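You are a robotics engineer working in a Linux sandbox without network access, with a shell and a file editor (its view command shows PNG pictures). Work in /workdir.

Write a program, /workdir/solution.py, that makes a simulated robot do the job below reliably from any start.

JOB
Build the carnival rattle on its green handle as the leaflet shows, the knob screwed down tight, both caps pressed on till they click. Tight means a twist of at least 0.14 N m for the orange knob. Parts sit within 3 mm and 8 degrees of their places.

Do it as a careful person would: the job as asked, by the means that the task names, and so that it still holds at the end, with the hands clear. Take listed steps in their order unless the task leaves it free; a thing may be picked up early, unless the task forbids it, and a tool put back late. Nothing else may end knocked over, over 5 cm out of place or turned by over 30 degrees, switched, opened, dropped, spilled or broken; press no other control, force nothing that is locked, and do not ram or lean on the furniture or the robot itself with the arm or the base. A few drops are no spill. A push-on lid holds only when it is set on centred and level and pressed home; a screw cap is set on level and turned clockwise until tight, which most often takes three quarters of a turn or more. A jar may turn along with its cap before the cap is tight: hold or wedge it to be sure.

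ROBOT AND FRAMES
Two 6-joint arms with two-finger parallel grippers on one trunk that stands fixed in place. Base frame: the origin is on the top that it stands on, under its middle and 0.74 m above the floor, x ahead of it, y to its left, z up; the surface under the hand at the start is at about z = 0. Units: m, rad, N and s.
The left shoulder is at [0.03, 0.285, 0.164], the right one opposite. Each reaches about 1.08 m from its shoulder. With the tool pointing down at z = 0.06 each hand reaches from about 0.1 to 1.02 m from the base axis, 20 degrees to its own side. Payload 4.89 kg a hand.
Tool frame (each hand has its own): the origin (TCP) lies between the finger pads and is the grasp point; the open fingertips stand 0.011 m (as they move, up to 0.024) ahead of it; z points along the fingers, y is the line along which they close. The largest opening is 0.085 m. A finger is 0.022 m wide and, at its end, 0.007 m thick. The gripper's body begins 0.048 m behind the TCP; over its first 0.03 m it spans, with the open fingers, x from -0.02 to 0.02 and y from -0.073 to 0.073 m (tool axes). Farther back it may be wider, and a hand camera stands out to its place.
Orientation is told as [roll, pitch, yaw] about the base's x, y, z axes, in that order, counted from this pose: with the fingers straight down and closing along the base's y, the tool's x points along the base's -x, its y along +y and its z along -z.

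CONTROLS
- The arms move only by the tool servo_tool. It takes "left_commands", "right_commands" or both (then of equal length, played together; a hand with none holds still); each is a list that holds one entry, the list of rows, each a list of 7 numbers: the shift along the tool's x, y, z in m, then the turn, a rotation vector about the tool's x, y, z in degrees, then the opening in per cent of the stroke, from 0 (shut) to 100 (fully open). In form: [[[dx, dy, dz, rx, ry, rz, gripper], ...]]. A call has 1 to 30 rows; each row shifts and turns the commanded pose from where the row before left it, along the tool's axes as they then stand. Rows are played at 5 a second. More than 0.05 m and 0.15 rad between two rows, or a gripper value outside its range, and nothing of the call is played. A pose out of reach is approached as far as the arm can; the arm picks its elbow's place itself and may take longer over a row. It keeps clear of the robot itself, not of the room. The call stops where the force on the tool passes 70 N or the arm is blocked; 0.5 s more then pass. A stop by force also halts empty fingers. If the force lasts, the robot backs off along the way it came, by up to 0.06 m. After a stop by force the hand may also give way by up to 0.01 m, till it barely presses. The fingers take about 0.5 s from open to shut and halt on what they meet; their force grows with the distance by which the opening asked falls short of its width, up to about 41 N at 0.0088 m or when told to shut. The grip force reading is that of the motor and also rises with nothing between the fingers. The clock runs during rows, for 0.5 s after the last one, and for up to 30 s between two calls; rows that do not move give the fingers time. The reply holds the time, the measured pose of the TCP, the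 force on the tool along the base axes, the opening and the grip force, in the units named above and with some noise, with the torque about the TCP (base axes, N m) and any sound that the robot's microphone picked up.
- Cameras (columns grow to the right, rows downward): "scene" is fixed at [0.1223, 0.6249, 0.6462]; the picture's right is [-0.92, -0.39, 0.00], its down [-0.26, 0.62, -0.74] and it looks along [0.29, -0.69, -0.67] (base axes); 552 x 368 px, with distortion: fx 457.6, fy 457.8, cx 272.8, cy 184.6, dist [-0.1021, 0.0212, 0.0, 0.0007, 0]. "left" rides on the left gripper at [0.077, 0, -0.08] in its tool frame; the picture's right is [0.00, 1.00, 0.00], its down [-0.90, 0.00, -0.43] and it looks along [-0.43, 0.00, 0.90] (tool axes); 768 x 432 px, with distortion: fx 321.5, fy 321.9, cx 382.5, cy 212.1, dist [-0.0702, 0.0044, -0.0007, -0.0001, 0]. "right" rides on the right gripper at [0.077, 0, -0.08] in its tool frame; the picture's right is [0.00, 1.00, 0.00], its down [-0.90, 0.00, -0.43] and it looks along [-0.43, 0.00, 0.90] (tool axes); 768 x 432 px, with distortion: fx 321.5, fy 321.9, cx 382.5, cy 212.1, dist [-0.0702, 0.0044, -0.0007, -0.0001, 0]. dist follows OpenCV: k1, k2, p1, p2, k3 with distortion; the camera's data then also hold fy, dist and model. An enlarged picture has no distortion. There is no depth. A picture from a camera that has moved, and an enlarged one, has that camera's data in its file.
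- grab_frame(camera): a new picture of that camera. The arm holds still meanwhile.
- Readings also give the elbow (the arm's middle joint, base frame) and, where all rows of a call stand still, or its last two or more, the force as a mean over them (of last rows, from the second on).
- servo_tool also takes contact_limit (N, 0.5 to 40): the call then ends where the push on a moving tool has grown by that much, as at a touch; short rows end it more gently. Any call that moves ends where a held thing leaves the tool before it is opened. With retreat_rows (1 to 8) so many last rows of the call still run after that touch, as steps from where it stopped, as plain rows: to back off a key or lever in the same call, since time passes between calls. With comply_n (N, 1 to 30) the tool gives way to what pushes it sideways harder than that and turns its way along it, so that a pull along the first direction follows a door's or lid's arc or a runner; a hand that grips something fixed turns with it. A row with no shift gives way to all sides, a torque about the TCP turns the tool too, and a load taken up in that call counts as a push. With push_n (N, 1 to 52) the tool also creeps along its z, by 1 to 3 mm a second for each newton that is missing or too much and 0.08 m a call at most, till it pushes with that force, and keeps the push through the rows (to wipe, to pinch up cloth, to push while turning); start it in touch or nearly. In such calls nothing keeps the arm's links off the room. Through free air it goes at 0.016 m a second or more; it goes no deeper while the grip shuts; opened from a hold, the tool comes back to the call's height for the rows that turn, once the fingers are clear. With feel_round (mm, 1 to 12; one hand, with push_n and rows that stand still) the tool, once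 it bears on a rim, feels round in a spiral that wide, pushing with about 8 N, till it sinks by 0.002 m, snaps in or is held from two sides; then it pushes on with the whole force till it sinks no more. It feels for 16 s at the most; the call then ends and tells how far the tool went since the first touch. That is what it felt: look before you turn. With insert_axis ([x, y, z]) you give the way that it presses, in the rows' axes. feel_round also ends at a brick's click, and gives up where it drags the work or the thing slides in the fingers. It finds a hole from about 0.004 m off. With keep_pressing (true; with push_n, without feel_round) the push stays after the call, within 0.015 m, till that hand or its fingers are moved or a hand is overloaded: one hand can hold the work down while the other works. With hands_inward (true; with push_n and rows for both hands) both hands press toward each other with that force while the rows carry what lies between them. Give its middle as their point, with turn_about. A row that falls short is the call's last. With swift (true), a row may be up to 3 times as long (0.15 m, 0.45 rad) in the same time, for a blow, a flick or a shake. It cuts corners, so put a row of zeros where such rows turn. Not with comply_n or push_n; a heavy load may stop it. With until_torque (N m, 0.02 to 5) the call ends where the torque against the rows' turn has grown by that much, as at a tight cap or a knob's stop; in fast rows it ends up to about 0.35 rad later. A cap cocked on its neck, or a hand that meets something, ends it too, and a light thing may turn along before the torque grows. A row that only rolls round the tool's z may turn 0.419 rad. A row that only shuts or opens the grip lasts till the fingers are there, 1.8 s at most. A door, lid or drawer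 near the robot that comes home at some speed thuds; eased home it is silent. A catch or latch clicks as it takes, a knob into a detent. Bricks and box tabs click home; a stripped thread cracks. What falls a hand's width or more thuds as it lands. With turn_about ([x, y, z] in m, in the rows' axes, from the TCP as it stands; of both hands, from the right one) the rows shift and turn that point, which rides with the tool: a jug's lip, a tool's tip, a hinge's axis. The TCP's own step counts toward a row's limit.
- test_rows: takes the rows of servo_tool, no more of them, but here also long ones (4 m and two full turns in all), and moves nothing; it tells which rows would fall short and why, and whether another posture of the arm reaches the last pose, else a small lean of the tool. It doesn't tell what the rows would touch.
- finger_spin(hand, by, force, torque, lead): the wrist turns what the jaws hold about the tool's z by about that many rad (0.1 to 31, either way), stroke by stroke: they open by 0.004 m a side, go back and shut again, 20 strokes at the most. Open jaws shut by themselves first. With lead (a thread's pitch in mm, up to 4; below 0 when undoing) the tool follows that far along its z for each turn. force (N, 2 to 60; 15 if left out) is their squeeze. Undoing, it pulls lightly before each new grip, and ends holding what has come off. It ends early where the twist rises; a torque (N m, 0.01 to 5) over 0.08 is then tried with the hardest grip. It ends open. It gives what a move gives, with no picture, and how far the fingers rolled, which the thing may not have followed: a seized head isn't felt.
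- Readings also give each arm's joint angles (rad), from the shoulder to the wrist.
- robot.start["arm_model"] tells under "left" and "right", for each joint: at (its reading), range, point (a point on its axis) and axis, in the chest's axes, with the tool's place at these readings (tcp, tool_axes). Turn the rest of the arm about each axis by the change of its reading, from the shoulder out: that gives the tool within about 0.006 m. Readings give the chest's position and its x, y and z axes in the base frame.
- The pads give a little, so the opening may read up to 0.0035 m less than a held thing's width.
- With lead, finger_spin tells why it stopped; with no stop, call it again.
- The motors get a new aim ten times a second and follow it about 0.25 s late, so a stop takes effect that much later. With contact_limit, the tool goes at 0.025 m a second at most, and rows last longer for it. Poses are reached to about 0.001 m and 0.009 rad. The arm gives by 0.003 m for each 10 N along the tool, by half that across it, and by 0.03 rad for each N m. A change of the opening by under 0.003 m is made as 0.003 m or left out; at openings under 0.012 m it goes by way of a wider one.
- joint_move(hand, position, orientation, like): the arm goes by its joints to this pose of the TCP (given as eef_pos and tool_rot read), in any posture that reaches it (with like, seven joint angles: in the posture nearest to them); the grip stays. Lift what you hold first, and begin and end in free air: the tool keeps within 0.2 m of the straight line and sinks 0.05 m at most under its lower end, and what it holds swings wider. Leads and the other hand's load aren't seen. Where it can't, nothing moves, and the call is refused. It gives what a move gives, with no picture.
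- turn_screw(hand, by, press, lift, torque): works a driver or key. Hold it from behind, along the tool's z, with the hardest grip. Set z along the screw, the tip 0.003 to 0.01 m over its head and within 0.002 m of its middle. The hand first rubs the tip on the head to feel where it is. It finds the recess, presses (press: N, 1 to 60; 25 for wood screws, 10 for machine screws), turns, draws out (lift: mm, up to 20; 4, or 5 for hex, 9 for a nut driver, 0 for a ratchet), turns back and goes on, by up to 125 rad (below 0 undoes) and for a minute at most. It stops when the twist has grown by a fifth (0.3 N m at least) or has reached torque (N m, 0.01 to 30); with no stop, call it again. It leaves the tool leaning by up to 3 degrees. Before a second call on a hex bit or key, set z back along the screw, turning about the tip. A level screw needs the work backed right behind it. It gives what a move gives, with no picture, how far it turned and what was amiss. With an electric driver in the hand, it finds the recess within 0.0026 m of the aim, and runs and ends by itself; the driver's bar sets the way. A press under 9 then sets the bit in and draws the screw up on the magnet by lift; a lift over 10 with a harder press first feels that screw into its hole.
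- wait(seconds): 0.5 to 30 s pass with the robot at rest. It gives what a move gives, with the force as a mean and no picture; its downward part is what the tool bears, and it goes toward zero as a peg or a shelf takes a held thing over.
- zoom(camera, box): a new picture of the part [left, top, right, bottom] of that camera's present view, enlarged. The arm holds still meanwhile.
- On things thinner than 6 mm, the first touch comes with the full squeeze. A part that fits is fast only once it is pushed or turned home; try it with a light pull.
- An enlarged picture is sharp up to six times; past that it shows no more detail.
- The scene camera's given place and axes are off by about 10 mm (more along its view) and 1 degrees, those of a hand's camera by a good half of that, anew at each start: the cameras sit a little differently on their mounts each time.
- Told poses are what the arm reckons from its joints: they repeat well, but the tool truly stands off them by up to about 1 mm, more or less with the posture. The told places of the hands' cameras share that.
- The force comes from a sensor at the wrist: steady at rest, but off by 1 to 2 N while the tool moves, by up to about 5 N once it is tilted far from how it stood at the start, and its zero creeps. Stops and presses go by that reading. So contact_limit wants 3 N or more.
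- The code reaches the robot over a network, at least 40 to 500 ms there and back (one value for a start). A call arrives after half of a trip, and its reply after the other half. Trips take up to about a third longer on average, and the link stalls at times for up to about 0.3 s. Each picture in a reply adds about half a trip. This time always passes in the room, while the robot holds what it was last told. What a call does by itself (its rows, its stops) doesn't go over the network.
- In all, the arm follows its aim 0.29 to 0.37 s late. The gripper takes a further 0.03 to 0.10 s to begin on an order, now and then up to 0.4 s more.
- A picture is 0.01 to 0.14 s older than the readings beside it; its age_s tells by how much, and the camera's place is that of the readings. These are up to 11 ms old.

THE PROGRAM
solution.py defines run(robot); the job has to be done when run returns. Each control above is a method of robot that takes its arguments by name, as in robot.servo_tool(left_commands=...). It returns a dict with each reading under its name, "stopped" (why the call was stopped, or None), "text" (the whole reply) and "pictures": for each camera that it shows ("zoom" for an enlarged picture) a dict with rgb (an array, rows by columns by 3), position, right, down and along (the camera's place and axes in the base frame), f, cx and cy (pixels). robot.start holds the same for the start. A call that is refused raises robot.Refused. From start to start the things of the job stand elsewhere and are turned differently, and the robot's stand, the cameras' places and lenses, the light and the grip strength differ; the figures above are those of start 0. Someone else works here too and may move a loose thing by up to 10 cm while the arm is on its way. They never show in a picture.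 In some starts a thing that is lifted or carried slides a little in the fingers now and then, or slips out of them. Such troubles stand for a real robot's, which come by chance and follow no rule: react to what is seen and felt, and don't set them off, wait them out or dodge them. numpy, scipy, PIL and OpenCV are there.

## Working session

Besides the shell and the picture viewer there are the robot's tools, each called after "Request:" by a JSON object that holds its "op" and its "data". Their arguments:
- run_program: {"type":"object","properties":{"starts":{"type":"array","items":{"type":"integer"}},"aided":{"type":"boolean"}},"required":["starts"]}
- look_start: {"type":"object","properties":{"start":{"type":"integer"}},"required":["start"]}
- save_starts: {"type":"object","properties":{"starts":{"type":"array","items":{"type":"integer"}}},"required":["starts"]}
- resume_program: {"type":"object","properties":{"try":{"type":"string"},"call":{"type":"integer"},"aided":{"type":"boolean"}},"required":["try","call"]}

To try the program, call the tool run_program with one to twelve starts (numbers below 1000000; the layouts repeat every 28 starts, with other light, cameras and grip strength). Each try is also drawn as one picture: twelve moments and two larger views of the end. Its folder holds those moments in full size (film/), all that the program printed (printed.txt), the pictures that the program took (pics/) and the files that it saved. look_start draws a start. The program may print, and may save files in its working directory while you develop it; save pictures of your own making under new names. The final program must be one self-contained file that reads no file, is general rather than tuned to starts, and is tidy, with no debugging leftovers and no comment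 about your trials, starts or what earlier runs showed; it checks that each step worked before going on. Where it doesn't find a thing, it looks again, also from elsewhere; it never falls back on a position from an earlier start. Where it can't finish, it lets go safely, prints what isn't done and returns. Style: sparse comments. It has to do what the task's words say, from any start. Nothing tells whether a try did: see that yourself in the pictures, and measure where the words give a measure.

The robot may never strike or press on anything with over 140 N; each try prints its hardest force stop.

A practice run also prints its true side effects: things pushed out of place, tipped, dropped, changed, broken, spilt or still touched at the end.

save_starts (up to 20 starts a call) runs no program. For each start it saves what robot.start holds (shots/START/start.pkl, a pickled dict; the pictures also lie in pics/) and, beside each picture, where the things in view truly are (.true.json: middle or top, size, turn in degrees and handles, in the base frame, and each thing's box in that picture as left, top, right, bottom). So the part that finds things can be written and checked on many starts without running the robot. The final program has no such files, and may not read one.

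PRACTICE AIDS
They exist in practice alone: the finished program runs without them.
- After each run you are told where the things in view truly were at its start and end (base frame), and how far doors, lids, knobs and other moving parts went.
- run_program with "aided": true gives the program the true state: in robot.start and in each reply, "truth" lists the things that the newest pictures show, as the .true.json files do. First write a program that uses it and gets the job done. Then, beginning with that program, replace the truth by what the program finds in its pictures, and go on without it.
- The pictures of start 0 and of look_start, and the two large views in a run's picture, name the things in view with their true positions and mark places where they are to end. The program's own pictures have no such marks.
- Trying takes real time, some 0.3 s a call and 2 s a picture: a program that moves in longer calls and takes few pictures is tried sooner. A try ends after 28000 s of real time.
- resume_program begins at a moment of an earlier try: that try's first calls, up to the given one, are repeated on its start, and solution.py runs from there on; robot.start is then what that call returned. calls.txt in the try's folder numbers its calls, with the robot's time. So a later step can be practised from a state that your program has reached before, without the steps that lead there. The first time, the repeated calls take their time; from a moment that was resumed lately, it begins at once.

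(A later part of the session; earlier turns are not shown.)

```bash
cd /workdir && cat src/f_job.py
```

```text
# ---------------------------------------------------------------- handling

STAND_OFF = 0.026
MOST_LEAN = 58 * DEG
TILTS = np.array([0, 6, -6, 10, -10, 14, -14, 21, -21, 32, -32, 45, -45, 55, -55]) * DEG
ROLLS = np.array([0, 8, -8]) * DEG
SLIDES = np.array([0, 2.5, -2.5, 5, -5, 8, -8]) * MM
FINGERTIPS = np.array([(x, y * (7.6 if back < 7 else 14), tip(0) / MM - back) for back in (0, 7, 14, 21)
                       for x in np.linspace(-11, 11, 7) for y in np.linspace(-1, 1, 5)]) * MM


@dataclass
class Plan:
    """The tool's pose in the part's frame as it comes (take) and once the pads have squared the part (grasp),
    the part's attitude (stance) and pose (goal) at the end, and how the other hand is to take it there (sequel)."""
    cost: float
    take: np.ndarray
    grasp: np.ndarray
    width: float
    opening: float = 0.0
    bite: float = 1.0
    stance: np.ndarray = None
    goal: np.ndarray = None
    sequel: 'Plan' = None


def square_on(grip, spare, A=pose()):
    G = A @ grip.frame @ pose(UP * (grip.depth - tip(grip.width)))
    return Plan(grip.cost, G, G, grip.width, grip.width + 2 * spare)


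def upright(part, grasp):
    """The part's attitude for fitting, with a cost; None if the tool would lean too far."""
    S = FLIP if part.flips and grasp[2, 2] > 0 else pose()
    return S if angle((S @ grasp)[:3, 2], -UP) < 23 * DEG else None, 0.0


def righting(part, grasp):
    """As upright, or, to right a small part by a tumble, nearly upright or on its side."""
    S = FLIP if part.flips and grasp[2, 2] > 0 else pose()
    lean = swing((S @ grasp)[:3, 2], -UP)
    size = angle((S @ grasp)[:3, 2], -UP)
    if size < (MOST_LEAN if part.long else 38 * DEG):
        return S, 0.0
    for tilt, cost in ((min(size - 38 * DEG, 24 * DEG), 0), (90 * DEG, 2)):
        if not part.long and abs(size - tilt) < MOST_LEAN:
            S = pose(R=rotv(lean * tilt / size)) @ S
            return shifted(S, UP * (part.shape.lo[2] - part.bottom(S))), cost + tilt
    return None, np.inf


def any_way(part, grasp):
    return pose(), 0.0


def onto(places):
    return lambda pick: [replace(pick, goal=place @ pick.stance) for place in places]


class Hands(Bench):
    """Plans grasps that touch nothing else, picks parts up and gets them out of awkward places."""

    def way_room(self, T, opening, things, roughly=False):
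        """The room of the hand at T and on its way out from there."""
        gap, out = 8 * MM, backed(T, APPROACH)
        way = [T, backed(T, 0.02), backed(T, 0.045), out, shifted(out, UP * 0.035), shifted(out, UP * 0.07)]
        for coarse, S in product([True] if roughly else [True, False], way):
            if gap > 0:
                gap = min(gap, self.room(apply(S, hand_points(round(opening / MM), coarse)), things))
        return gap

    def comes_free(self, T, load, things):
        """Whether a load (points in the tool frame) passes everything on the way out from T."""
        out = backed(T, APPROACH)
        way = [backed(T, d) for d in np.arange(0.012, APPROACH, 3 * MM)]
        way += [shifted(out, UP * d) for d in np.arange(0, 0.09, 3 * MM)]
        return gap_to(things, np.vstack([apply(S, load) for S in way])) > -1.4 * MM

    def clearing(self, T, width, things, most):
        """How far over T the hand has room to let go, and that room; None if it is more than most."""
        for lift in np.arange(0.3 * MM, most, MM):
            gap = self.way_room(shifted(T, UP * lift), width + 8 * MM, things)
            if gap > MM:
                return lift, gap
        return None

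    def grasps(self, part, stance):
        """All ways to lay the pads on the part's faces with the fingertips clear of what it lies on."""
        bottom = part.bottom(part.T)
        for grip, tilt, roll in product(part.grips, TILTS, ROLLS[:1 if part.long else 3]):
            F = part.T @ grip.frame
            turn = tilt + np.round(np.arctan2(-F[2, 0], -F[2, 2]) / (np.pi / 2)) * np.pi / 2
            square = grip.frame @ pose(R=rotv(Y * turn))
            rolled = square @ pose(R=rotv(X * roll))
            T = part.T @ rolled
            S, base = stance(part, square)
            if S is None or abs(F[2, 1]) > 0.6 or T[2, 2] > -np.cos(MOST_LEAN):
                continue
            base += grip.cost + 2 * abs(tilt) + 12 * abs(roll)
            face, full = grip.face @ rotv(Y * turn), max(grip.depth, 5 * MM * abs(np.sin(turn)))
            for slide in SLIDES:
                ends = apply(T, corners((slide, 0, full), (0.011, grip.width / 2 + 0.011, 0)))
                backs = [max(0, (floor + 1.6 * MM - ends[:, 2]).max() / -T[2, 2]) for floor in (self.floor(ends), bottom)]
                for back in backs[:1 + (backs[1] > backs[0] + MM)]:
                    bite = full - back - face[np.abs(face[:, 0] - slide) < 9.5 * MM, 2].min(initial=1)
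                    if bite > min(3.5 * MM, 0.4 * np.ptp(grip.face[:, 2])):
                        tcp = pose((slide, 0, full - back - tip(grip.width)))
                        cost = base + 50 * abs(slide) + max(0, 1 - bite / (6.5 * MM)) * 2 + self.arm.awkward(T @ tcp)
                        yield Plan(cost, rolled @ tcp, square @ tcp, grip.width, bite=bite, stance=S)

    def picks(self, part, things, stance, most=24):
        """The best ways to take hold of the part where it lies."""
        points, plans = part.shape.points[::4], []
        for plan in sorted(self.grasps(part, stance), key=lambda p: p.cost):
            if len(plans) >= most and plan.cost > min(p.cost for p in plans):
                break
            T, load = part.T @ plan.take, apply(inv(plan.grasp), points)
            gap, spare = max((self.way_room(T, plan.width + 2 * spare, things) + spare, spare)
                             for spare in (5 * MM, 2.5 * MM))
            gap -= spare
            if (gap > 0.8 * MM and hand_shape(round(plan.width / MM) + 3).distance(load).min() > 0
                    and self.comes_free(T, load, things)):
                seen = self.sight(backed(T, STAND_OFF), apply(T, load[::2]), things)
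                plan.cost += (13 * MM - gap - spare) / (8 * MM) + (gap < 2 * MM) + 1 - seen
                plan.opening = plan.width + 2 * spare
                plans.append(plan)
        return sorted(plans, key=lambda p: p.cost)[:most]

    def arms_for(self, part):
        """Puts the arm nearer to the part to use, then the other one."""
        first = self.nearer(part.T[:3, 3])
        for arm in (first, self.other(first)):
            self.use(arm)
            yield arm

    def ranked(self, picks, ends, things, drop):
        """The best pairs of a pick and a goal at which the hand has room to let go."""
        pairs = [replace(end, cost=end.cost + self.arm.awkward(end.goal @ end.grasp))
                 for pick in picks if pick.stance is not None for end in ends(pick)]
        plans = []
        for plan in sorted(pairs, key=lambda p: p.cost):
            clear = len(plans) < 30 and self.clearing(plan.goal @ plan.grasp, plan.width, things, drop)
            if clear:
                plans.append(replace(plan, cost=plan.cost + 150 * clear[0] + 1 - clear[1] / (8 * MM)))
        return sorted(plans, key=lambda p: p.cost)

    def in_reach(self, part, plan):
        arm, way = self.arm, [self.arm.aim]
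        if plan.take is not None:
            out = backed(part.T @ plan.take, APPROACH)
            way = arm.route(arm.aim, out) + [part.T @ plan.take, out]
        if plan.goal is not None:
            put = plan.goal @ plan.grasp
            way += arm.route(way[-1], shifted(put, UP * APPROACH)) + [put]
        return arm.reaches(way)

    def plan(self, part, stance, ends, drop=8 * MM):
        """The best way to bring the part to one of the goals that ends(pick) offers, or None."""
        things, held = self.things(part), self.arm.part is part
        for arm in [self.arm] if held else self.arms_for(part):
            picks = ([Plan(0, None, inv(arm.held), arm.width, stance=stance(part, inv(arm.held))[0])] if held
                     else self.picks(part, things, stance))
            plans = self.ranked(picks, ends, things, drop)
            if plans and not held:
                if self.in_reach(part, plans[0]):
                    return plans[0]
                plans = self.ranked([pick for pick in picks if self.in_reach(part, pick)], ends, things, drop)
            for plan in plans:
                if self.in_reach(part, plan):
                    return plan
        return None

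    def grasp(self, part, plan, look=True):
        """Closes the fingers on the part, after a last look at it."""
        arm = self.arm
        arm.grip = 100 * plan.opening / STROKE
        arm.travel(backed(part.T @ plan.take, APPROACH), gently=True)
        arm.exit = arm.aim[:3, 3]
        arm.move(backed(part.T @ plan.take, STAND_OFF), step=5 * MM, contact_limit=6)
        if look and self.sight(arm.T, apply(part.T, part.shape.points), self.hand() + self.things(part)) > 0.3:
            known = part.T
            if not self.glance(part, [known], 5 * MM, 0.5):
                part.T = known
                raise Trouble(f'the {part.name} is no longer where it was')
        T = part.T @ plan.take
        arm.settle(backed(T, STAND_OFF), np.zeros((1, 3)), 0.6 * MM)
        if not arm.attempt(T, step=3 * MM, contact_limit=6) and (T - arm.T)[:3, 3] @ T[:3, 2] > 1.5 * MM:
            raise Trouble(f'the fingers met something beside the {part.name}')
        if plan.bite < 3 * MM:
            arm.touch_down()
        arm.open(0)
        if not max(plan.width - 4 * MM, 1.2 * MM) < arm.width < plan.width + 2.5 * MM:
            arm.open(plan.opening)
            raise Trouble(f'the fingers did not get the {part.name}')

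    def carry(self, part, plan):
        arm = self.arm
        arm.part, arm.held, part.T = part, inv(plan.grasp) @ plan.take @ inv(arm.T) @ part.T, None

    def bring(self, part, *purpose):
        """Picks the part up, unless it is held, in a way that serves the purpose; returns the plan or None."""
        plan = self.plan(part, *purpose)
        if plan and self.arm.part is None:
            self.grasp(part, plan)
            self.carry(part, plan)
            self.arm.withdraw()
        return plan

    def measure_hold(self):
        """Sees how the part sits in the fingers."""
        arm, part = self.arm, self.arm.part
        shape = part.shape
        view = arm.view(apply(arm.T @ arm.held, corners((shape.lo + shape.hi) / 2, (shape.hi - shape.lo) / 2 + 7 * MM)))
        view.screens = self.hand()[:1]
        sigma = [0.7 * MM, MM, 4 * MM, DEG, 4 * DEG, 1e-4 if part.turns > 12 else 2 * DEG]
        slides = [(0, 0, MM)] + list(product((0, 5, 10), (0, 4, -4, 9, -9, 15, -15, 22, -22, 30, -30), [8 * MM]))
        best, best_score = None, 0.5
        for sunk, pitch, radius in slides:
            for _, T in search(view, shape, [arm.T @ nudged(arm.held, np.r_[UP * sunk * MM, Y * pitch * DEG])], radius):
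                x, share = align([view], shape, lambda x, k: arm.T @ nudged(arm.held, x), sigma, (14, 10, 6, 4, 3, 3),
                                 offset(inv(arm.T) @ T, arm.held))
                score = share - min(0.25, 0.01 * np.abs(x[[0, 2, 4]]) @ (4 / MM, 1 / MM, 1 / DEG))
                if score > best_score:
                    best, best_score = nudged(arm.held, x), score
            if best_score > 0.85:
                break
        if best is None:
            raise Trouble(f'the {part.name} is not seen in the fingers')
        arm.held = best

    def release(self):
        arm = self.arm
        arm.part.T, arm.part = arm.T @ arm.held, None
        arm.exit = backed(arm.aim, APPROACH)[:3, 3]
        arm.withdraw()

    def to_come(self, parts):
        return [(p.shape, self.rig @ p.seat) for p in parts]

    def free_spots(self, part):
        """One or two places on the board with room all round for the part."""
        grid = np.array([(x, y, BOARD_TOP) for x in np.arange(-0.2, 0.31, 0.01) for y in np.arange(-0.02, 0.131, 0.01)])
        P = apply(self.rig, grid)
        gap = np.minimum(0.045, -self.beyond(P) - part.radius)
        for shape, T in self.things(part) + self.to_come(self.parts):
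            for z, wide in ((0.01, 0), (0.006, 0), (0.044, 0.02), (0.09, 0.035)):
                d = shape.distance(apply(inv(T), P + UP * z))
                gap = np.minimum(gap, d - part.radius - wide * (apply(T, shape.corners)[:, 2].max() > 0.05))
        worth = gap - 0.03 * np.linalg.norm(P - (self.arm.T if part.T is None else part.T)[:3, 3], axis=1)
        best = np.argmax(worth)
        second = np.argmax(worth - (np.linalg.norm(P - P[best], axis=1) < 0.08))
        return P[[best, second] if gap[second] > min(0.03, 0.8 * gap[best]) else [best]]

    def free_places(self, part):
        if part.long:
            return [self.rig @ part.home @ turned(UP, a) for a in (0, 180)]
        return [pose(P - UP * part.shape.lo[2], yaw=a * DEG) for P in self.free_spots(part) for a in range(0, 360, 30)]

    def set_aside(self, part):
        """Moves a part to a free place, upright or a step nearer to upright; tells whether there was a way."""
        plan = self.bring(part, righting, onto(self.free_places(part)))
        if plan is None:
            return False
        arm = self.arm
        arm.travel(arm.raised(plan.goal @ plan.grasp))
        with suppress(Trouble):
            self.measure_hold()
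        T = plan.goal @ inv(arm.held)
        lift, _ = self.clearing(T, arm.width, self.things(), 0.015) or (0, 0)
        arm.travel(shifted(T, UP * (lift + 0.008)), gently=True)
        arm.lower(T[2, 3] + lift, 5)
        self.release()
        part.fell = None
        if part.tilt(part.T) > 5 * DEG or part.T[2, 3] > plan.goal[2, 3] + 2.5 * MM:
            part.fell, part.T = part.T, None
        return True

    def put_down(self):
        """Frees the hand: sets what it holds aside or, failing that, lays it down as it sits in the fingers."""
        arm, part = self.arm, self.arm.part
        if part and not self.set_aside(part):
            R = tool_rotation(-arm.side * np.pi / 2)
            arm.travel(arm.raised(pose(self.free_spots(part)[0] - R @ arm.held[:3, 3], R)))
            arm.lower(0, 5)
            self.release()
            part.fell, part.T = part.T, None

    def make_room(self, part):
        """Sets a close neighbour aside."""
        near = [p for p in self.parts if p is not part and p.T is not None and not (p.placed or p.long or self.arm.part)
                and part.shape.distance(apply(inv(part.T), p.T[:3, 3])) < 0.05]
        return any(self.set_aside(p) for p in near)

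    def offers(self, part, pick):
        """Poses in which to hold the part out so that the other hand gets a grasp fit, or nearer to fit, for building."""
        side, meeting_point = self.arm.side, np.array([self.rig[0, 3] + 0.09, 0, 0.27])
        giver = [(hand_shape(round(pick.width / MM) + 8, 8), pick.grasp)]
        for grip, A in product(part.grips, part.alike):
< truncated lines 301-339 >
...st)
        plans = plans[::len(plans) // 250 + 1]
        hands = [apply(part.T @ plan.take, hand_points(round(plan.width / MM) + 10, True)) for plan in plans]
        hands = np.array([hand[np.linspace(0, len(hand) - 1, 600).astype(int)] for hand in hands]).reshape(-1, 600, 3)
        efforts = np.array([plan.cost - plans[0].cost for plan in plans])
        on_board, margin = self.beyond(part.T[:3, 3]) < 0, min(4 * MM, gap_to(things, P) - 1.5 * MM)

        def cost(shift):
            end = part.T[:3, 3] + shift
            x, y, _ = apply(inv(self.rig), end)
            return (12 * np.linalg.norm(shift) - 40 * min(np.hypot(x - np.clip(x, -0.02, 0.14), y), 0.11)
                    + efforts[self.room(hands + shift + UP * 2 * MM, things) > 3 * MM].min(initial=7)
                    + 250 * on_board * max(0, self.beyond(end) + 0.015)
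                    + 80 * (self.left.cramped(end, 0.28) + self.right.cramped(end, 0.28)))

        for way in np.c_[circle(2, n=24), np.zeros(24)] @ self.rig[:3, :3].T:
            stops = []
            for length in (0.008, 0.014, 0.022, 0.032, 0.045, 0.07, 0.1, 0.14):
                path = np.vstack([P + way * s for s in np.arange(0.004, length + MM, 0.004)])
                if gap_to(things, path) < margin or np.any(self.floor(path) > path[:, 2] + 4 * MM):
                    break
                stops.append((length, cost(way * length)))
            if stops:
                yield way, stops

    def behind(self, part, way, n=2500):
        """Random poses of the shut hand with the fingertips low behind the part, and a cost for each."""
        P, middle, across = apply(part.T, part.shape.points), part.T[:3, 3], np.cross(UP, way)
        axis, lean, off, quarter = self.chance.uniform((0, 0, -1, 0), (2 * np.pi, 1, 1, 4), (n, 1, 4)).transpose(2, 0, 1)
        lean = MOST_LEAN * lean ** 0.4
        R = tool_rotation(axis + quarter // 1 * np.pi / 2, lean * (X * np.cos(axis) + Y * np.sin(axis)))
        tips = FINGERTIPS @ R.transpose(0, 2, 1)
        rise = tips[..., 2] - tips[..., 2].min(1, keepdims=True)
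        low = rise < P[:, 2].max() - self.floor(middle)
        at = middle - (tips * low[..., None]).sum(1) / low.sum(1, keepdims=True)
        at += across * off * max(7 * MM, 0.35 * np.ptp(P @ across))
        at[:, 2] = self.floor(middle) + 2 * MM - tips[..., 2].min(1)
        lanes = middle @ across + np.arange(-0.11, 0.11, MM)
        rear = [(P @ way)[np.abs(P @ across - lane) < 2 * MM].min(initial=9) for lane in lanes]
        tips += at[:, None]
        at -= way * (np.where(low, tips @ way - np.interp(tips @ across, lanes, rear), -9).max(1) + 3 * MM)[:, None]
        askew = np.abs(way @ R)[:, :2].min(1)
        return R, at, (lean + np.abs(off))[:, 0] + 2 * askew + 100 * (np.linalg.norm(at - middle, axis=1) > 0.2)

    def strokes(self, part):
        """Ways to push the part with the shut fingertips, best first, as the tool's first pose and its shift."""
        things, options = self.things(part), []
        for way, stops in self.shifts(part, things):
            R, at, costs = self.behind(part, way)
            hands = hand_points(0, True) @ R.transpose(0, 2, 1) + at[:, None]
            free = np.flatnonzero((self.room(hands, things) > MM) & (costs < 100))[:150]
            for length, cost in stops:
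                shift = way * (length + 3 * MM)
                free = free[self.room(hands[free] + shift, things) > MM]
                options += [(cost + costs[k], pose(at[k], R[k]), shift) for k in free]
        return [(T, shift, cost) for cost, T, shift in options]

    def slide(self, part):
        """Pushes a part that cannot be gripped where it lies into the open; tells whether there was a way."""
        if self.arm.part or part.T[2, 3] > 0.06:
            return False
        things, strokes = self.things(part), self.strokes(part)

        def clear(T, shift):
            return (all(self.way_room(shifted(T, shift * k), 0, things) > 0.8 * MM for k in (1, 0, 0.5, 0.25, 0.75))
                    and self.way_room(T, 0, [(part.shape, part.T)]) > MM)

        for arm in self.arms_for(part):
            strokes.sort(key=lambda stroke: stroke[2] + arm.awkward(stroke[0]))
            for T, shift, _ in islice((stroke for stroke in strokes if clear(*stroke[:2])), 25):
                if arm.reaches(arm.route(arm.aim, backed(T, APPROACH)) + [T, shifted(T, shift)]):
                    self.push(T, shift)
                    part.fell, part.T = shifted(part.T, (arm.T - T)[:3, 3] * (1 - UP)), None
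                    arm.attempt(shifted(arm.T, UP * 2 * MM - unit(shift) * 3 * MM))
                    arm.exit = backed(arm.aim, APPROACH)[:3, 3]
                    arm.withdraw()
                    return True
        return False

    def push(self, T, shift):
        """Sets the shut fingertips down at T and moves them along, just over the surface."""
        arm = self.arm
        arm.grip = 0.0
        arm.travel(backed(T, APPROACH), gently=True)
        arm.exit = arm.aim[:3, 3]
        arm.move(shifted(T, UP * MM), step=5 * MM, contact_limit=6)
        arm.touch_down()
        for _ in range(2):
            z = max(arm.T[2, 3] + 0.6 * MM, T[2, 3] - 4 * MM)
            arm.attempt(pose(np.r_[arm.T[:2, 3], z], T[:3, :3]))
            if arm.attempt(pose(np.r_[(T[:3, 3] + shift)[:2], z], T[:3, :3]), step=4 * MM, contact_limit=4):
                return

    def loosen(self, part):
        """Does one thing toward a good grasp of the part; tells whether there was anything to do."""
        return self.set_aside(part) or self.hand_over(part) or self.make_room(part) or self.slide(part)


# ---------------------------------------------------------------- building

TWIST = 0.25
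PATIENCE = 5400


class Job(Hands):
    def guides(self, part):
        """What the part goes onto, each with the x (rig frame) at which the two meet."""
        if part is self.tongue:
            return [(self.block, 0.114), (self.spindle, 0)]
        if part is self.block or part in self.caps:
            return [(self.blue, 0.12)]
        return [(self.spindle, 0)] + {self.blue: [(self.post, 0.118)], self.checked: [(self.blue, 0.12)]}.get(part, [])

    def seat(self, part):
        guides, xs = zip(*self.guides(part))
        frames = [g.T @ inv(g.seat) for g in guides]
        marks = [apply(F, (x, 0, g.seat[2, 3] + g.shape.hi[2] - 8 * MM)) for F, x, g in zip(frames, xs, guides)]
        along = (marks[1] - marks[0]) / (xs[1] - xs[0]) if len(marks) > 1 else frames[0][:3, 0]
        fixed = slice(1 if part is self.blue else 2)
        anchor = pose((*np.mean(marks[fixed], 0)[:2], self.rig[2, 3]), yaw=np.arctan2(along[1], along[0]))
        return anchor @ shifted(part.seat, -X * np.mean(xs[fixed]))

    def in_place(self, part):
        if part.T is None:
            return False
        seat = self.seat(part)
        if part.turns >= 12:
            seat = pose(seat[:3, 3], yaw=yaw_of(part.T))
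        high = 6 * MM if part is self.knob else 3.2 * MM
        for A in part.alike:
            miss = apply(part.T @ A, part.shape.corners * 0.8) - apply(seat, part.shape.corners * 0.8)
            if np.abs(miss[:, :2]).max() < 2.8 * MM and -3 * MM < miss[:, 2].min() and miss[:, 2].max() < high:
                part.T = part.T @ A
                return True
        return False

    def sight_guide(self, part, guide):
        """With the tool turned as it will be, looks past the held part at what that goes onto."""
        arm = self.arm
        shape = PIN_TIPS if guide is self.blue and self.block.placed else guide.shape
        points = apply(guide.T, shape.points)
        points = points[points[:, 2] > points[:, 2].max() - 0.012][::3]
        T = arm.raised(self.seat(part) @ inv(arm.held))
        options = [shifted(T, T[:3, :3] @ (x, y, 0) * [1, 1, 0])
                   for x in (0, 0.03, -0.03, -0.06) for y in (0, 0.02, -0.02, 0.035, -0.035)]
        around = np.vstack([points + d * 2 * MM for d in (X, -X, Y, -Y)])
        options.sort(key=lambda G: 2 * np.linalg.norm((G - T)[:3, 3]) - self.sight(G, around, self.hand(G))
                     - 0.05 * self.chance.random())
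        arm.travel(next((G for G in options[:8] if arm.reaches(arm.route(arm.aim, G))), options[0]))
        low = points * [1, 1, 0] + UP * 0.1
        view = self.picture(np.vstack([corners(P, 0.02) for P in np.vstack([points, low])[::5]]), guide)
        sigma = [MM, MM, 0.4 * MM, 0.2 * DEG, 0.2 * DEG, 0.2 * DEG if shape is PIN_TIPS else DEG]
        starts = [guide.T] + [T for _, T in search(view, shape, [guide.T], 3 * MM)]
        T, share = max((refine([view], shape, T, sigma) for T in starts), key=lambda f: f[1])
        if share < 0.35:
            raise Trouble(f'the place for the {part.name} is not seen as it should be')
        guide.T = T

    def threaded(self, part):
        """How far over its seat the part may be let go without leaving its guide."""
        return min(8 * MM, part.entry - part.bottom(part.seat) - 2.2 * MM)

    def fetch(self, part):
        """Gets the part into the fingers in a way in which it can be fitted."""
        for _ in range(8):
            self.locate(part)
            seat = self.seat(part)
            places = [seat @ turned(UP, 360 * k / part.turns) for k in range(part.turns)]
            plan = self.bring(part, upright, onto(places), self.threaded(part))
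            if plan:
                self.arm.held = self.arm.held @ inv(plan.goal) @ seat
                return
            if not self.loosen(part):
                break
        raise Trouble(f'there is no way to take the {part.name}')

    def set_on(self, part):
        """Lines the held part up with its guides, lowers it home and lets go."""
        arm = self.arm
        for guide, _ in self.guides(part):
            self.sight_guide(part, guide)
        self.measure_hold()
        feeling = self.chance.normal(0, 0.25 * MM * min(part.misses, 4), 3) * [1, 1, 0]
        T = shifted(self.seat(part), feeling) @ inv(arm.held)
        clear = self.clearing(T, arm.width, self.things(), self.threaded(part))
        if not clear:
            raise Trouble(f'the {part.name} has slid too far in the fingers')
        over = shifted(T, UP * (part.entry + 5 * MM - part.bottom(part.seat)))
        arm.move(shifted(over, UP * 0.015), over)
        ends = np.outer([-0.7, 0.7], X * part.shape.hi[0])
        arm.settle(over, apply(arm.held, ends), 0.25 * MM if part is self.tongue else 0.4 * MM)
        arm.exit, arm.sounds = arm.aim[:3, 3], ''
        arm.lower(T[2, 3] + clear[0], 5 if part is self.tongue else 8)
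        if arm.T[2, 3] > T[2, 3] + clear[0] + part.proud and 'snap' not in arm.sounds:
            part.misses += 1
            raise Trouble(f'the {part.name} did not go on')
        self.release()
        part.clicked = 'snap' in arm.sounds

    def confirm(self, part):
        for _ in range(2):
            seat = self.seat(part)
            guesses = [seat @ turned(UP, a) for a in ((0, 10, 20) if part is self.knob else (0,))]
            if self.study(part, [guesses], [], 5 * MM) and self.in_place(part):
                return
        part.fell = seat
        raise Trouble(f'the {part.name} is not seen in its place')

    def tighten(self, knob):
        plans = [square_on(grip, 5 * MM) for grip in knob.grips]
        knob.T = pose(knob.T[:3, 3], yaw=yaw_of(knob.T))
        self.grasp(knob, min(plans, key=lambda p: self.arm.awkward(knob.T @ p.take)))
        arm = self.arm
        arm.press(6, keep=True)
        for _ in range(3):
            stopped = arm.spin(31, TWIST)
            if stopped:
                break
        arm.withdraw()
        if 'torque' not in (stopped or ''):
            raise Trouble('the knob did not come tight')

    def press_home(self, cap):
        arm = self.arm
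        T = pose(cap.T[:3, 3] + UP * (cap.shape.hi[2] + tip(0)), tool_rotation(-arm.side * np.pi / 2))
        arm.grip, arm.sounds = 0.0, ''
        arm.travel(shifted(T, UP * 0.008))
        arm.lower(T[2, 3] - 2 * MM, 5, MM)
        for force in (20, 35, 50):
            arm.press(force)
            cap.clicked |= 'snap' in arm.sounds
            if cap.clicked:
                break
        arm.withdraw()
        if not cap.clicked:
            raise Trouble(f'the {cap.name} did not click')

    def fit(self, part):
        self.locate(part)
        if not part.placed and not self.in_place(part):
            self.fetch(part)
            self.set_on(part)
            self.confirm(part)
        part.placed = True
        if part is self.knob:
            self.tighten(part)
        elif part in self.caps:
            self.press_home(part)
        part.done = True

    def locate(self, part):
        if self.arm.part is not part:
            self.put_down()
            if part.T is None:
                self.scan()
            if part.T is None:
                raise Trouble(f'the {part.name} was not found')

    def clear_site(self, part):
        """Moves a part away if the growing rattle would shut it in."""
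        earlier = self.parts[:self.parts.index(part)]
        for _ in range(6):
            self.locate(part)
            things = self.things(part, *earlier) + self.to_come(earlier)
            picks = [] if self.arm.part else self.picks(part, things, upright, 1)
            if picks:
                return picks[0].cost > 1.6 and self.set_aside(part)
            if not self.loosen(part):
                return

    def persist(self, step, *on, times=16):
        for k in range(1, times + 1):
            try:
                self.arm.withdraw()
                if k % 4 == 0:
                    self.put_down()
                    self.follow_rig()
                return step(*on)
            except (Trouble, self.robot.Refused) as why:
                print('Trying again:', why)
                for part in self.parts:
                    if not part.placed and self.arm.part is None:
                        part.T = None
                if self.arm.reply['time_s'] > PATIENCE:
                    break
        raise Trouble('too many tries')

    def build(self):
        self.use(self.right)
        self.find_rig()
        self.calibrate()
        self.use(self.left)
        self.calibrate()
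        self.assemble()

    def assemble(self):
        for part in self.parts:
            if not part.long and not self.blue.placed:
                with suppress(Trouble):
                    self.persist(self.clear_site, part, times=5)
        for part in self.parts:
            if not part.done:
                self.persist(self.fit, part)

    def finish(self):
        self.put_down()
        self.arm.travel(self.arm.rest)


def run(robot):
    job = Job(robot)
    try:
        job.build()
    except (Trouble, robot.Refused) as why:
        print(f'Giving up ({why}). Not fitted:', ', '.join(p.name for p in job.parts if not p.done))
    with suppress(Trouble):
        job.persist(job.finish, times=3)
```

```bash
cd /workdir && cat src/a_geometry.py src/b_models.py
```

```text
"""Builds the carnival rattle: handle, blue plate, cog, block, tongue, checked plate, washer, knob, caps."""
from contextlib import suppress
from dataclasses import dataclass, replace
from functools import lru_cache
from itertools import combinations, islice, product

import cv2
import numpy as np
from scipy.optimize import least_squares
from scipy.spatial.transform import Rotation

MM = 0.001
DEG = np.pi / 180
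X, Y, UP = np.eye(3)
DOWN = np.diag([-1.0, 1.0, -1.0])


class Trouble(Exception):
    """A step did not go as planned."""


# ---------------------------------------------------------------- poses

def rotv(v):
    return Rotation.from_rotvec(v).as_matrix()


def logr(R):
    return Rotation.from_matrix(R[:3, :3]).as_rotvec()


def pose(p=(0, 0, 0), R=None, yaw=0.0):
    T = np.eye(4)
    T[:3, :3] = rotv(UP * yaw) if R is None else R
    T[:3, 3] = p
    return T


def inv(T):
    return pose(-T[:3, :3].T @ T[:3, 3], T[:3, :3].T)


def apply(T, P):
    return np.asarray(P, float) @ T[:3, :3].T + T[:3, 3]


def nudged(T, d):
    """T shifted by d[:3] and turned about its own origin by d[3:], both in the outer axes."""
    return pose(T[:3, 3] + d[:3], rotv(d[3:6]) @ T[:3, :3])


def shifted(T, v):
    return pose(T[:3, 3] + v, T[:3, :3])


def backed(T, d):
    return shifted(T, -d * T[:3, 2])


def offset(A, B):
    return np.r_[A[:3, 3] - B[:3, 3], logr(A[:3, :3] @ B[:3, :3].T)]


def yaw_of(T):
    return np.arctan2(T[1, 0], T[0, 0])


def wrap(a, period=2 * np.pi):
    return (a + period / 2) % period - period / 2


def unit(v):
    return v / np.maximum(np.linalg.norm(v, axis=-1, keepdims=True), 1e-12)


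def angle(a, b):
    return np.arccos(np.clip(unit(a) @ unit(b), -1, 1))


def swing(a, b):
    """The shortest turn that takes the direction a to b."""
    return unit(np.cross(a, b)) * angle(a, b)


def meeting(eyes, points):
    """Where the rays from the eyes through the points pass nearest to each other."""
    across = [np.eye(3) - np.outer(d, d) for d in unit(np.subtract(points, eyes))]
    return np.linalg.solve(sum(across), sum(A @ eye for A, eye in zip(across, eyes)))


def turned(axis, degrees):
    return pose(R=rotv(axis * degrees * DEG))


def corners(centre, half):
    return centre + np.array(list(product((-1, 1), repeat=3))) * half


def tool_rotation(heading, lean=(0, 0, 0)):
    return rotv(lean) @ rotv(UP * heading) @ DOWN


# ---------------------------------------------------------------- shapes (sizes in mm)

def circle(d, at=(0, 0), n=32, turn=0.0):
    a = turn + np.arange(n) * 2 * np.pi / n
    return np.c_[np.cos(a), np.sin(a)] * d / 2 + at


def rect(lx, ly, at=(0, 0), r=0.0):
    signs = np.array([[1, 1], [-1, 1], [-1, -1], [1, -1]])
    if not r:
        return signs * [lx / 2, ly / 2] + at
    arcs = [np.linspace(k, k + 1, 7) * np.pi / 2 for k in range(4)]
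    return np.vstack([s * [lx / 2 - r, ly / 2 - r] + r * np.c_[np.cos(a), np.sin(a)]
                      for s, a in zip(signs, arcs)]) + at


def ring(d, z):
    P = np.c_[circle(d, n=24), np.full(24, z)]
    return list(zip(P, np.roll(P, 1, 0)))


class Solid:
    """An outline drawn up along z through (height, scale) levels, with straight holes and marks on its ends."""

    def __init__(self, outline, levels, tint=None, holes=(), step=1.0, least=1, lines=(), edges=True):
        outline = np.asarray(outline, float) * MM
        self.mid = (outline.min(0) + outline.max(0)) / 2
        self.outline = outline - self.mid
        self.holes = [np.asarray(h, float)[::-1] * MM - self.mid for h in holes]
        levels = np.array([l if np.ndim(l) else (l, 1.0) for l in levels], float)
        self.z, self.scale = levels[:, 0] * MM, levels[:, 1]
        self.lo = np.r_[self.mid + self.outline.min(0), self.z[0]]
        self.hi = np.r_[self.mid + self.outline.max(0), self.z[-1]]
        self.tint, self.step, self.least, self.lines, self.has_edges = tint, step * MM, least, lines, edges
        self.plain_box = len(outline) == 4 and not self.holes and np.all(self.scale == 1)
        self.field = None

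    def distance(self, P):
        if self.plain_box:
            q = np.abs(P - (self.lo + self.hi) / 2) - (self.hi - self.lo) / 2
            return np.linalg.norm(np.maximum(q, 0), axis=-1) + np.minimum(q.max(-1), 0)
        if self.field is None:
            self.cell = max(0.1 * MM, np.ptp(self.outline, axis=0).max() / 900)
            self.half = self.outline.max(0) + 8 * MM
            mask = np.zeros((2 * self.half[::-1] / self.cell).astype(int) + 2, np.uint8)
            cv2.fillPoly(mask, [np.round((c + self.half) / self.cell * 16).astype(np.int32)
                                for c in [self.outline] + self.holes], 1, shift=4)
            self.field = (cv2.distanceTransform(1 - mask, cv2.DIST_L2, 5)
                          - cv2.distanceTransform(mask, cv2.DIST_L2, 5) + mask) * self.cell
        s = np.interp(P[..., 2], self.z, self.scale)
        q = (P[..., :2] - self.mid) / s[..., None]
        inside = np.clip(q, -self.half, self.half)
        i = np.round((inside + self.half) / self.cell).astype(int)
        flat = (self.field[i[..., 1], i[..., 0]] + np.linalg.norm(q - inside, axis=-1)) * s
        tall = np.maximum(self.z[0] - P[..., 2], P[..., 2] - self.z[-1])
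        return np.hypot(np.maximum(flat, 0), np.maximum(tall, 0)) + np.minimum(np.maximum(flat, tall), 0)

    def blocks(self, P, eye):
        """Which of the points P this solid hides from the eye."""
        ray = eye - P
        ray = np.where(np.abs(ray) < 1e-9, 1e-9, ray)
        a, b = (self.lo - P) / ray, (self.hi - P) / ray
        t0, t1 = np.maximum(np.minimum(a, b).max(1), 0), np.minimum(np.maximum(a, b).min(1), 1)
        hit = np.flatnonzero(t1 > t0)
        out = np.zeros(len(P), bool)
        t = t0[hit, None] + (t1 - t0)[hit, None] * np.linspace(0.02, 0.98, 40)
        out[hit] = (self.distance(P[hit, None] + t[..., None] * ray[hit, None]) < -0.12 * MM).any(1)
        return out

    def edges(self):
        """Rows of: point, tangent, the normals of the two faces that meet there, kind (0 outer, 1 hole, 2 mark)."""
        out = []

        def add(a, b, n1, n2, kind):
            n = max(self.least, int(np.linalg.norm(b - a) / self.step + 0.37))
            for t in (np.arange(n) + 0.5) / n:
                out.append(np.r_[a + t * (b - a), unit(b - a), n1, n2, kind])

        for k, loop in enumerate([self.outline] + self.holes):
            levels = [(self.z[0], 1), (self.z[-1], 1)] if k else zip(self.z, self.scale)
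            rings = [np.c_[loop * s + self.mid, np.full(len(loop), z)] for z, s in levels]
            faces = [unit(np.cross(np.roll(a, -1, 0) - a, b - a)) for a, b in zip(rings, rings[1:])]
            around = [np.tile(-UP, (len(loop), 1))] + faces + [np.tile(UP, (len(loop), 1))]
            for j, ring in enumerate(rings):
                for i in range(len(loop)):
                    add(ring[i - 1], ring[i], around[j][i - 1], around[j + 1][i - 1], min(k, 1))
                    if j:
                        add(rings[j - 1][i], ring[i], faces[j - 1][i - 1], faces[j - 1][i], min(k, 1))
        for a, b in np.multiply(self.lines, MM):
            add(a, b, *[UP * np.sign(a[2])] * 2, 2)
        return np.array(out)


def box(lx, ly, at, z0, z1, **more):
    return Solid(rect(lx, ly, at), [z0, z1], **more)


class Shape:
    def __init__(self, *solids):
        self.solids = solids
        rows = [(s.edges(), s.tint) for s in solids if s.has_edges]
        self.edges = np.vstack([e for e, _ in rows] + [np.zeros((0, 13))])
        self.tints = np.array([t or '' for e, t in rows for _ in e])
        self.points = self.edges[:, :3]
        self.lo = np.min([s.lo for s in solids], 0)
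        self.hi = np.max([s.hi for s in solids], 0)
        self.corners = corners((self.lo + self.hi) / 2, (self.hi - self.lo) / 2)

    def distance(self, P):
        return np.min([s.distance(P) for s in self.solids], 0)

    def blocks(self, P, eye):
        return np.any([s.blocks(P, eye) for s in self.solids], 0)


def gaps(things, P):
    """The distance of each point from the placed shapes, counted up to 8 mm."""
    gap = np.full(len(P), 8 * MM)
    for shape, T in things:
        L = apply(inv(T), P)
        near = np.flatnonzero(np.all((L > shape.lo - 8 * MM) & (L < shape.hi + 8 * MM), 1))
        if len(near):
            gap[near] = np.minimum(gap[near], shape.distance(L[near]))
    return gap


def gap_to(things, P):
    return gaps(things, P).min()


# ---------------------------------------------------------------- the kit
# Rig frame: the origin lies on the table under the handle, x runs to the post, y to the leaflet.

BOARD_TOP = 11 * MM
BOARD, BOARD_CORE = (Shape(box(600, 250, (55, 55), -20, top, edges=False)) for top in (11, 9))
HOLDERS = Shape(*[box(10, 20, (55 + x, 130), 11, 23, edges=False) for x in (-42, 42)],
                *[box(10, 30, (mid + x, 130), 11, 19, edges=False) for mid in (-137, 243) for x in (-60, 60)],
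                box(14, 14, (190, 60), 11, 19, edges=False))
POST = Shape(box(28, 48, (118, 0), 11, 96, tint='grey', step=2),
             *[box(28, 4.3, (118, y), 96, 100, tint='grey', step=2) for y in (-21.85, 21.85)])
STAND = Shape(box(48, 48, (0, 0), 11, 61, tint='grey', step=2))
RIG = Shape(*STAND.solids, *POST.solids)
HANDLE = Shape(Solid(rect(20, 20, r=4.5), [16, 96], edges=False),
               Solid(circle(12.1, n=16), [96, 100, (102, 0.83)]),
               Solid(rect(8, 8), [102, 124.5, (126, 0.76)]),
               Solid(circle(7.7, n=16), [126, 136, (137.6, 0.79)], step=0.5),
               Solid(circle(6.1, n=16), [137.6, 146.5, (148, 0.66)], step=0.5))

PLATE = rect(160, 38, r=8)
PINS = [(62, 10.5), (62, -10.5)]
PIN_TIPS = Shape(*[Solid(circle(6.05, at, n=24), [27, 37.2, (39.2, 0.73)]) for at in PINS])
DIAMONDS = [((80 / 3 * (i + a - 3), s * 9.5, 3), (80 / 3 * (i - 2.5), s * 19 * b, 3))
            for i in range(6) for s in (1, -1) for a in (0, 1) for b in (0, 1)]
TOOTH = np.array([(12.35, -2.1, 0), (18.95, -1.35, 0), (18.95, 1.35, 0), (12.35, 2.1, 0)])
TEETH = np.vstack([apply(turned(UP, 22.5 + 45 * k), TOOTH)[:, :2] for k in range(8)])
SLOTTED = [(18, 19), (-18, 19), (-18, 1.75), (10, 1.75), (10, -1.75), (-18, -1.75), (-18, -19), (18, -19)]
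FLIP = turned(X, 180)


class Grip:
    """Two opposite faces of a part: their distance, middle and half sizes, and how far the fingertips go past."""

    def __init__(self, turn, width, middle, half, depth, cost=0.0):
        self.frame = pose(np.multiply(middle, MM)) @ turn @ pose(R=DOWN)
        self.width, self.depth, self.cost = width * MM, depth * MM, cost
        self.face = np.array([(a * half[0], 0, b * half[1]) for a, b in product(np.linspace(-1, 1, 7), repeat=2)]) * MM


class Thing:
    def __init__(self, shape):
        self.shape, self.T, self.seat = shape, None, pose()


class Part(Thing):
    """A loose part. Its seat and its holder (home) are in the rig frame; it goes on from the height entry and may
    be let go up to proud over its seat. Sides are the other ways in which it can lie."""

    def __init__(self, name, colour, shape, grips, seat, entry, sides, proud=1.5, turns=1, flips=False, home=None):
        super().__init__(shape)
        self.name, self.colour, self.grips, self.sides = name, colour, grips, sides
        self.seat, self.entry, self.proud = pose(np.multiply(seat, MM)), entry * MM, proud * MM
        self.turns, self.flips = turns, flips
        self.alike = [turned(UP, 360 * k / turns) @ F for k in range(turns) for F in [pose(), FLIP][:1 + flips]]
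        self.home = home and pose(np.multiply(home, MM))
        self.radius = np.linalg.norm(shape.points[:, :2], axis=1).max()
        self.long = self.radius > 0.04
        self.blind_hole = turns >= 12 and not flips
        self.fell, self.misses = None, 0
        self.placed = self.clicked = self.done = False

    def bottom(self, T):
        return apply(T, self.shape.points)[:, 2].min()

    def tilt(self, T):
        return np.arccos(np.clip(abs(T[2, 2]) if self.flips else T[2, 2], -1, 1))


def kit():
    """The parts in the leaflet's order."""
    def around(step, start, width, z, half, depth):
        return [Grip(turned(UP, a), width, (0, 0, z), half, depth) for a in range(start, 360, step)]

    def along(places, width, half, depth, turn=pose()):
        return [Grip(turn @ turned(UP, a), width, (s * x, 0, 0), (9, half), depth, cost)
                for a, s in ((0, 1), (180, -1)) for x, cost in places]

    on_edge = [turned(X, 90), turned(X, -90)]
    plate_grips = (along([(0, 0), (15, 0.15), (-15, 0.15), (35, 1), (-35, 1), (55, 1.5), (-55, 1.5)], 38, 3, 6.5)
                   + along([(x, 0) for x in (35, -35, -55)], 6, 19, 0, on_edge[0]))
    tongue_grips = (along([(-13, 0), (0, 1), (13, 1.5), (-30, 1.5), (30, 2), (46, 2.5), (-46, 2.5)], 3, 11, 5)
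                    + along([(x, 0) for x in (25, -25, 46, -46)], 22, 1.5, 4, on_edge[0]))
    cap = Shape(Solid(circle(13.1, n=48), [(-6, 0.94), -5, 3.5, (6, 0.61)], 'pink', step=0.6, lines=ring(6.2, -6)))
    return [
        Part('blue plate', 'blue',
             Shape(Solid(PLATE, [-3, 3], 'blue', [circle(12.5, (-58, 0))], step=2),
                   *[Solid(circle(6.05, at, n=24), [3, 37.2, (39.2, 0.73)]) for at in PINS]),
             plate_grips, (58, 0, 99), 148, [turned(Y, -14.3) @ FLIP, turned(X, 99), turned(X, -99)] + on_edge,
             home=(-137, 130, 22)),
        Part('cog', 'yellow', Shape(Solid(TEETH, [-12, 12], 'yellow', [rect(8.5, 8.5)])),
             around(45, 0, 36, 0, (7, 12), 6), (0, 0, 114), 148, [on_edge[0], on_edge[0] @ turned(UP, 45)],
             turns=4, flips=True),
        Part('block', 'purple',
             Shape(Solid(SLOTTED, [-12, 12], 'purple', [circle(6.6, (2, y)) for _, y in PINS])),
             around(180, 0, 38, 0, (10, 10), 6) + around(180, 90, 36, 0, (10, 10), 6),
             (118, 0, 114), 138, [on_edge[0], turned(Y, 90), turned(Y, -90)], flips=True),
        Part('tongue', None, Shape(box(113.2, 3, (0, 0), -11, 11, step=1.5, least=24)),
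             tongue_grips, (70.3, 0, 113), 126, on_edge[:1], proud=9, turns=2, flips=True, home=(55, 130, 26)),
        Part('checked plate', 'red',
             Shape(Solid(PLATE, [-3, 3], None, [circle(8.3, (-58, 0))] + [circle(6.7, at) for at in PINS],
                         step=2, lines=DIAMONDS)),
             plate_grips, (58, 0, 129), 148, [FLIP] + on_edge, proud=2, home=(243, 130, 22)),
        Part('washer', None, Shape(Solid(circle(22, n=48), [-2, 2], 'grey', [circle(8.5)])),
             around(15, 0, 22, 0, (0, 2), 2), (0, 0, 134), 148, on_edge[:1],
             proud=2.5, turns=24, flips=True, home=(190, 60, 21)),
        Part('knob', 'orange',
             Shape(Solid(circle(28.1, n=12), [(-9, 0.89), -7.5, 5, (9, 0.783)], 'orange', lines=ring(6.4, -9))),
             around(30, 15, 27, -1.2, (3.5, 6.2), 4.8), (0, 0, 146.7), 148, [FLIP, on_edge[0] @ turned(UP, 15)],
             proud=4.5, turns=12),
        *[Part(name, 'pink', cap, around(15, 0, 13, -0.6, (0, 4.1), 2.9), (120, y, 140.2), 138, [FLIP, on_edge[0]],
               turns=24) for name, y in (('first cap', 10.5), ('second cap', -10.5))]]


# ---------------------------------------------------------------- the hand

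STROKE = 0.0852


def tip(width):
    """How far the fingertips stand ahead of the TCP at an opening."""
    return np.sqrt(0.0572 ** 2 - (width / 2 - 0.0055) ** 2) - 0.0329


def hand_boxes(opening_mm):
    """Fingers, knuckles, palm, neck, plug and camera."""
    w, t = opening_mm / 2, tip(opening_mm * MM) / MM
    fingers = [(22, thick, (0, s * (w + thick / 2)), t - top, t - end)
               for thick, top, end in ((7.6, 7, 0), (14, 43, 7)) for s in (1, -1)]
    knuckles = [(40, 0.4 * w + 33, (0, s * (0.8 * w + 18.5)), -54, t - 42) for s in (1, -1)]
    return fingers + knuckles + [(41, 150, (0, 0), -80, -54), (60, 96, (0, 0), -100, -80),
                                 (28, 40, (-44, 0), -124, -82), (70, 54, (67, 0), -122, -78)]


@lru_cache(None)
def hand_shape(opening_mm, boxes=7):
    return Shape(*[box(*b, edges=False) for b in hand_boxes(opening_mm)[:boxes]])


@lru_cache(None)
def hand_points(opening_mm, coarse=False):
    """Points on the hand, its outer links, its camera and the wrist."""
    def shell(lx, ly, at, z0, z1, step):
        axes = [np.linspace(a, b, 2 + int((b - a) / step)) for a, b in
                ((at[0] - lx / 2, at[0] + lx / 2), (at[1] - ly / 2, at[1] + ly / 2), (z0, z1))]
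        grid = np.stack(np.meshgrid(*axes), -1).reshape(-1, 3)
        return grid[np.any((grid == grid.min(0)) | (grid == grid.max(0)), 1)]

    points = [shell(*b, 25 if coarse else 3 if k < 4 else 6) for k, b in enumerate(hand_boxes(opening_mm))]
    link = np.linspace((7, opening_mm / 2 + 34, tip(opening_mm * MM) / MM - 50), (7, 66, -65), 4 if coarse else 14)
    points += [link * (x, y, 1) for x, y in product((1, -1), repeat=2)]
    points += [np.c_[circle(np.interp(z, (135, 190), (80, 110))), np.full(32, -z)]
               for z in range(90, 320, 45 if coarse else 9)]
    return np.vstack(points) * MM
```

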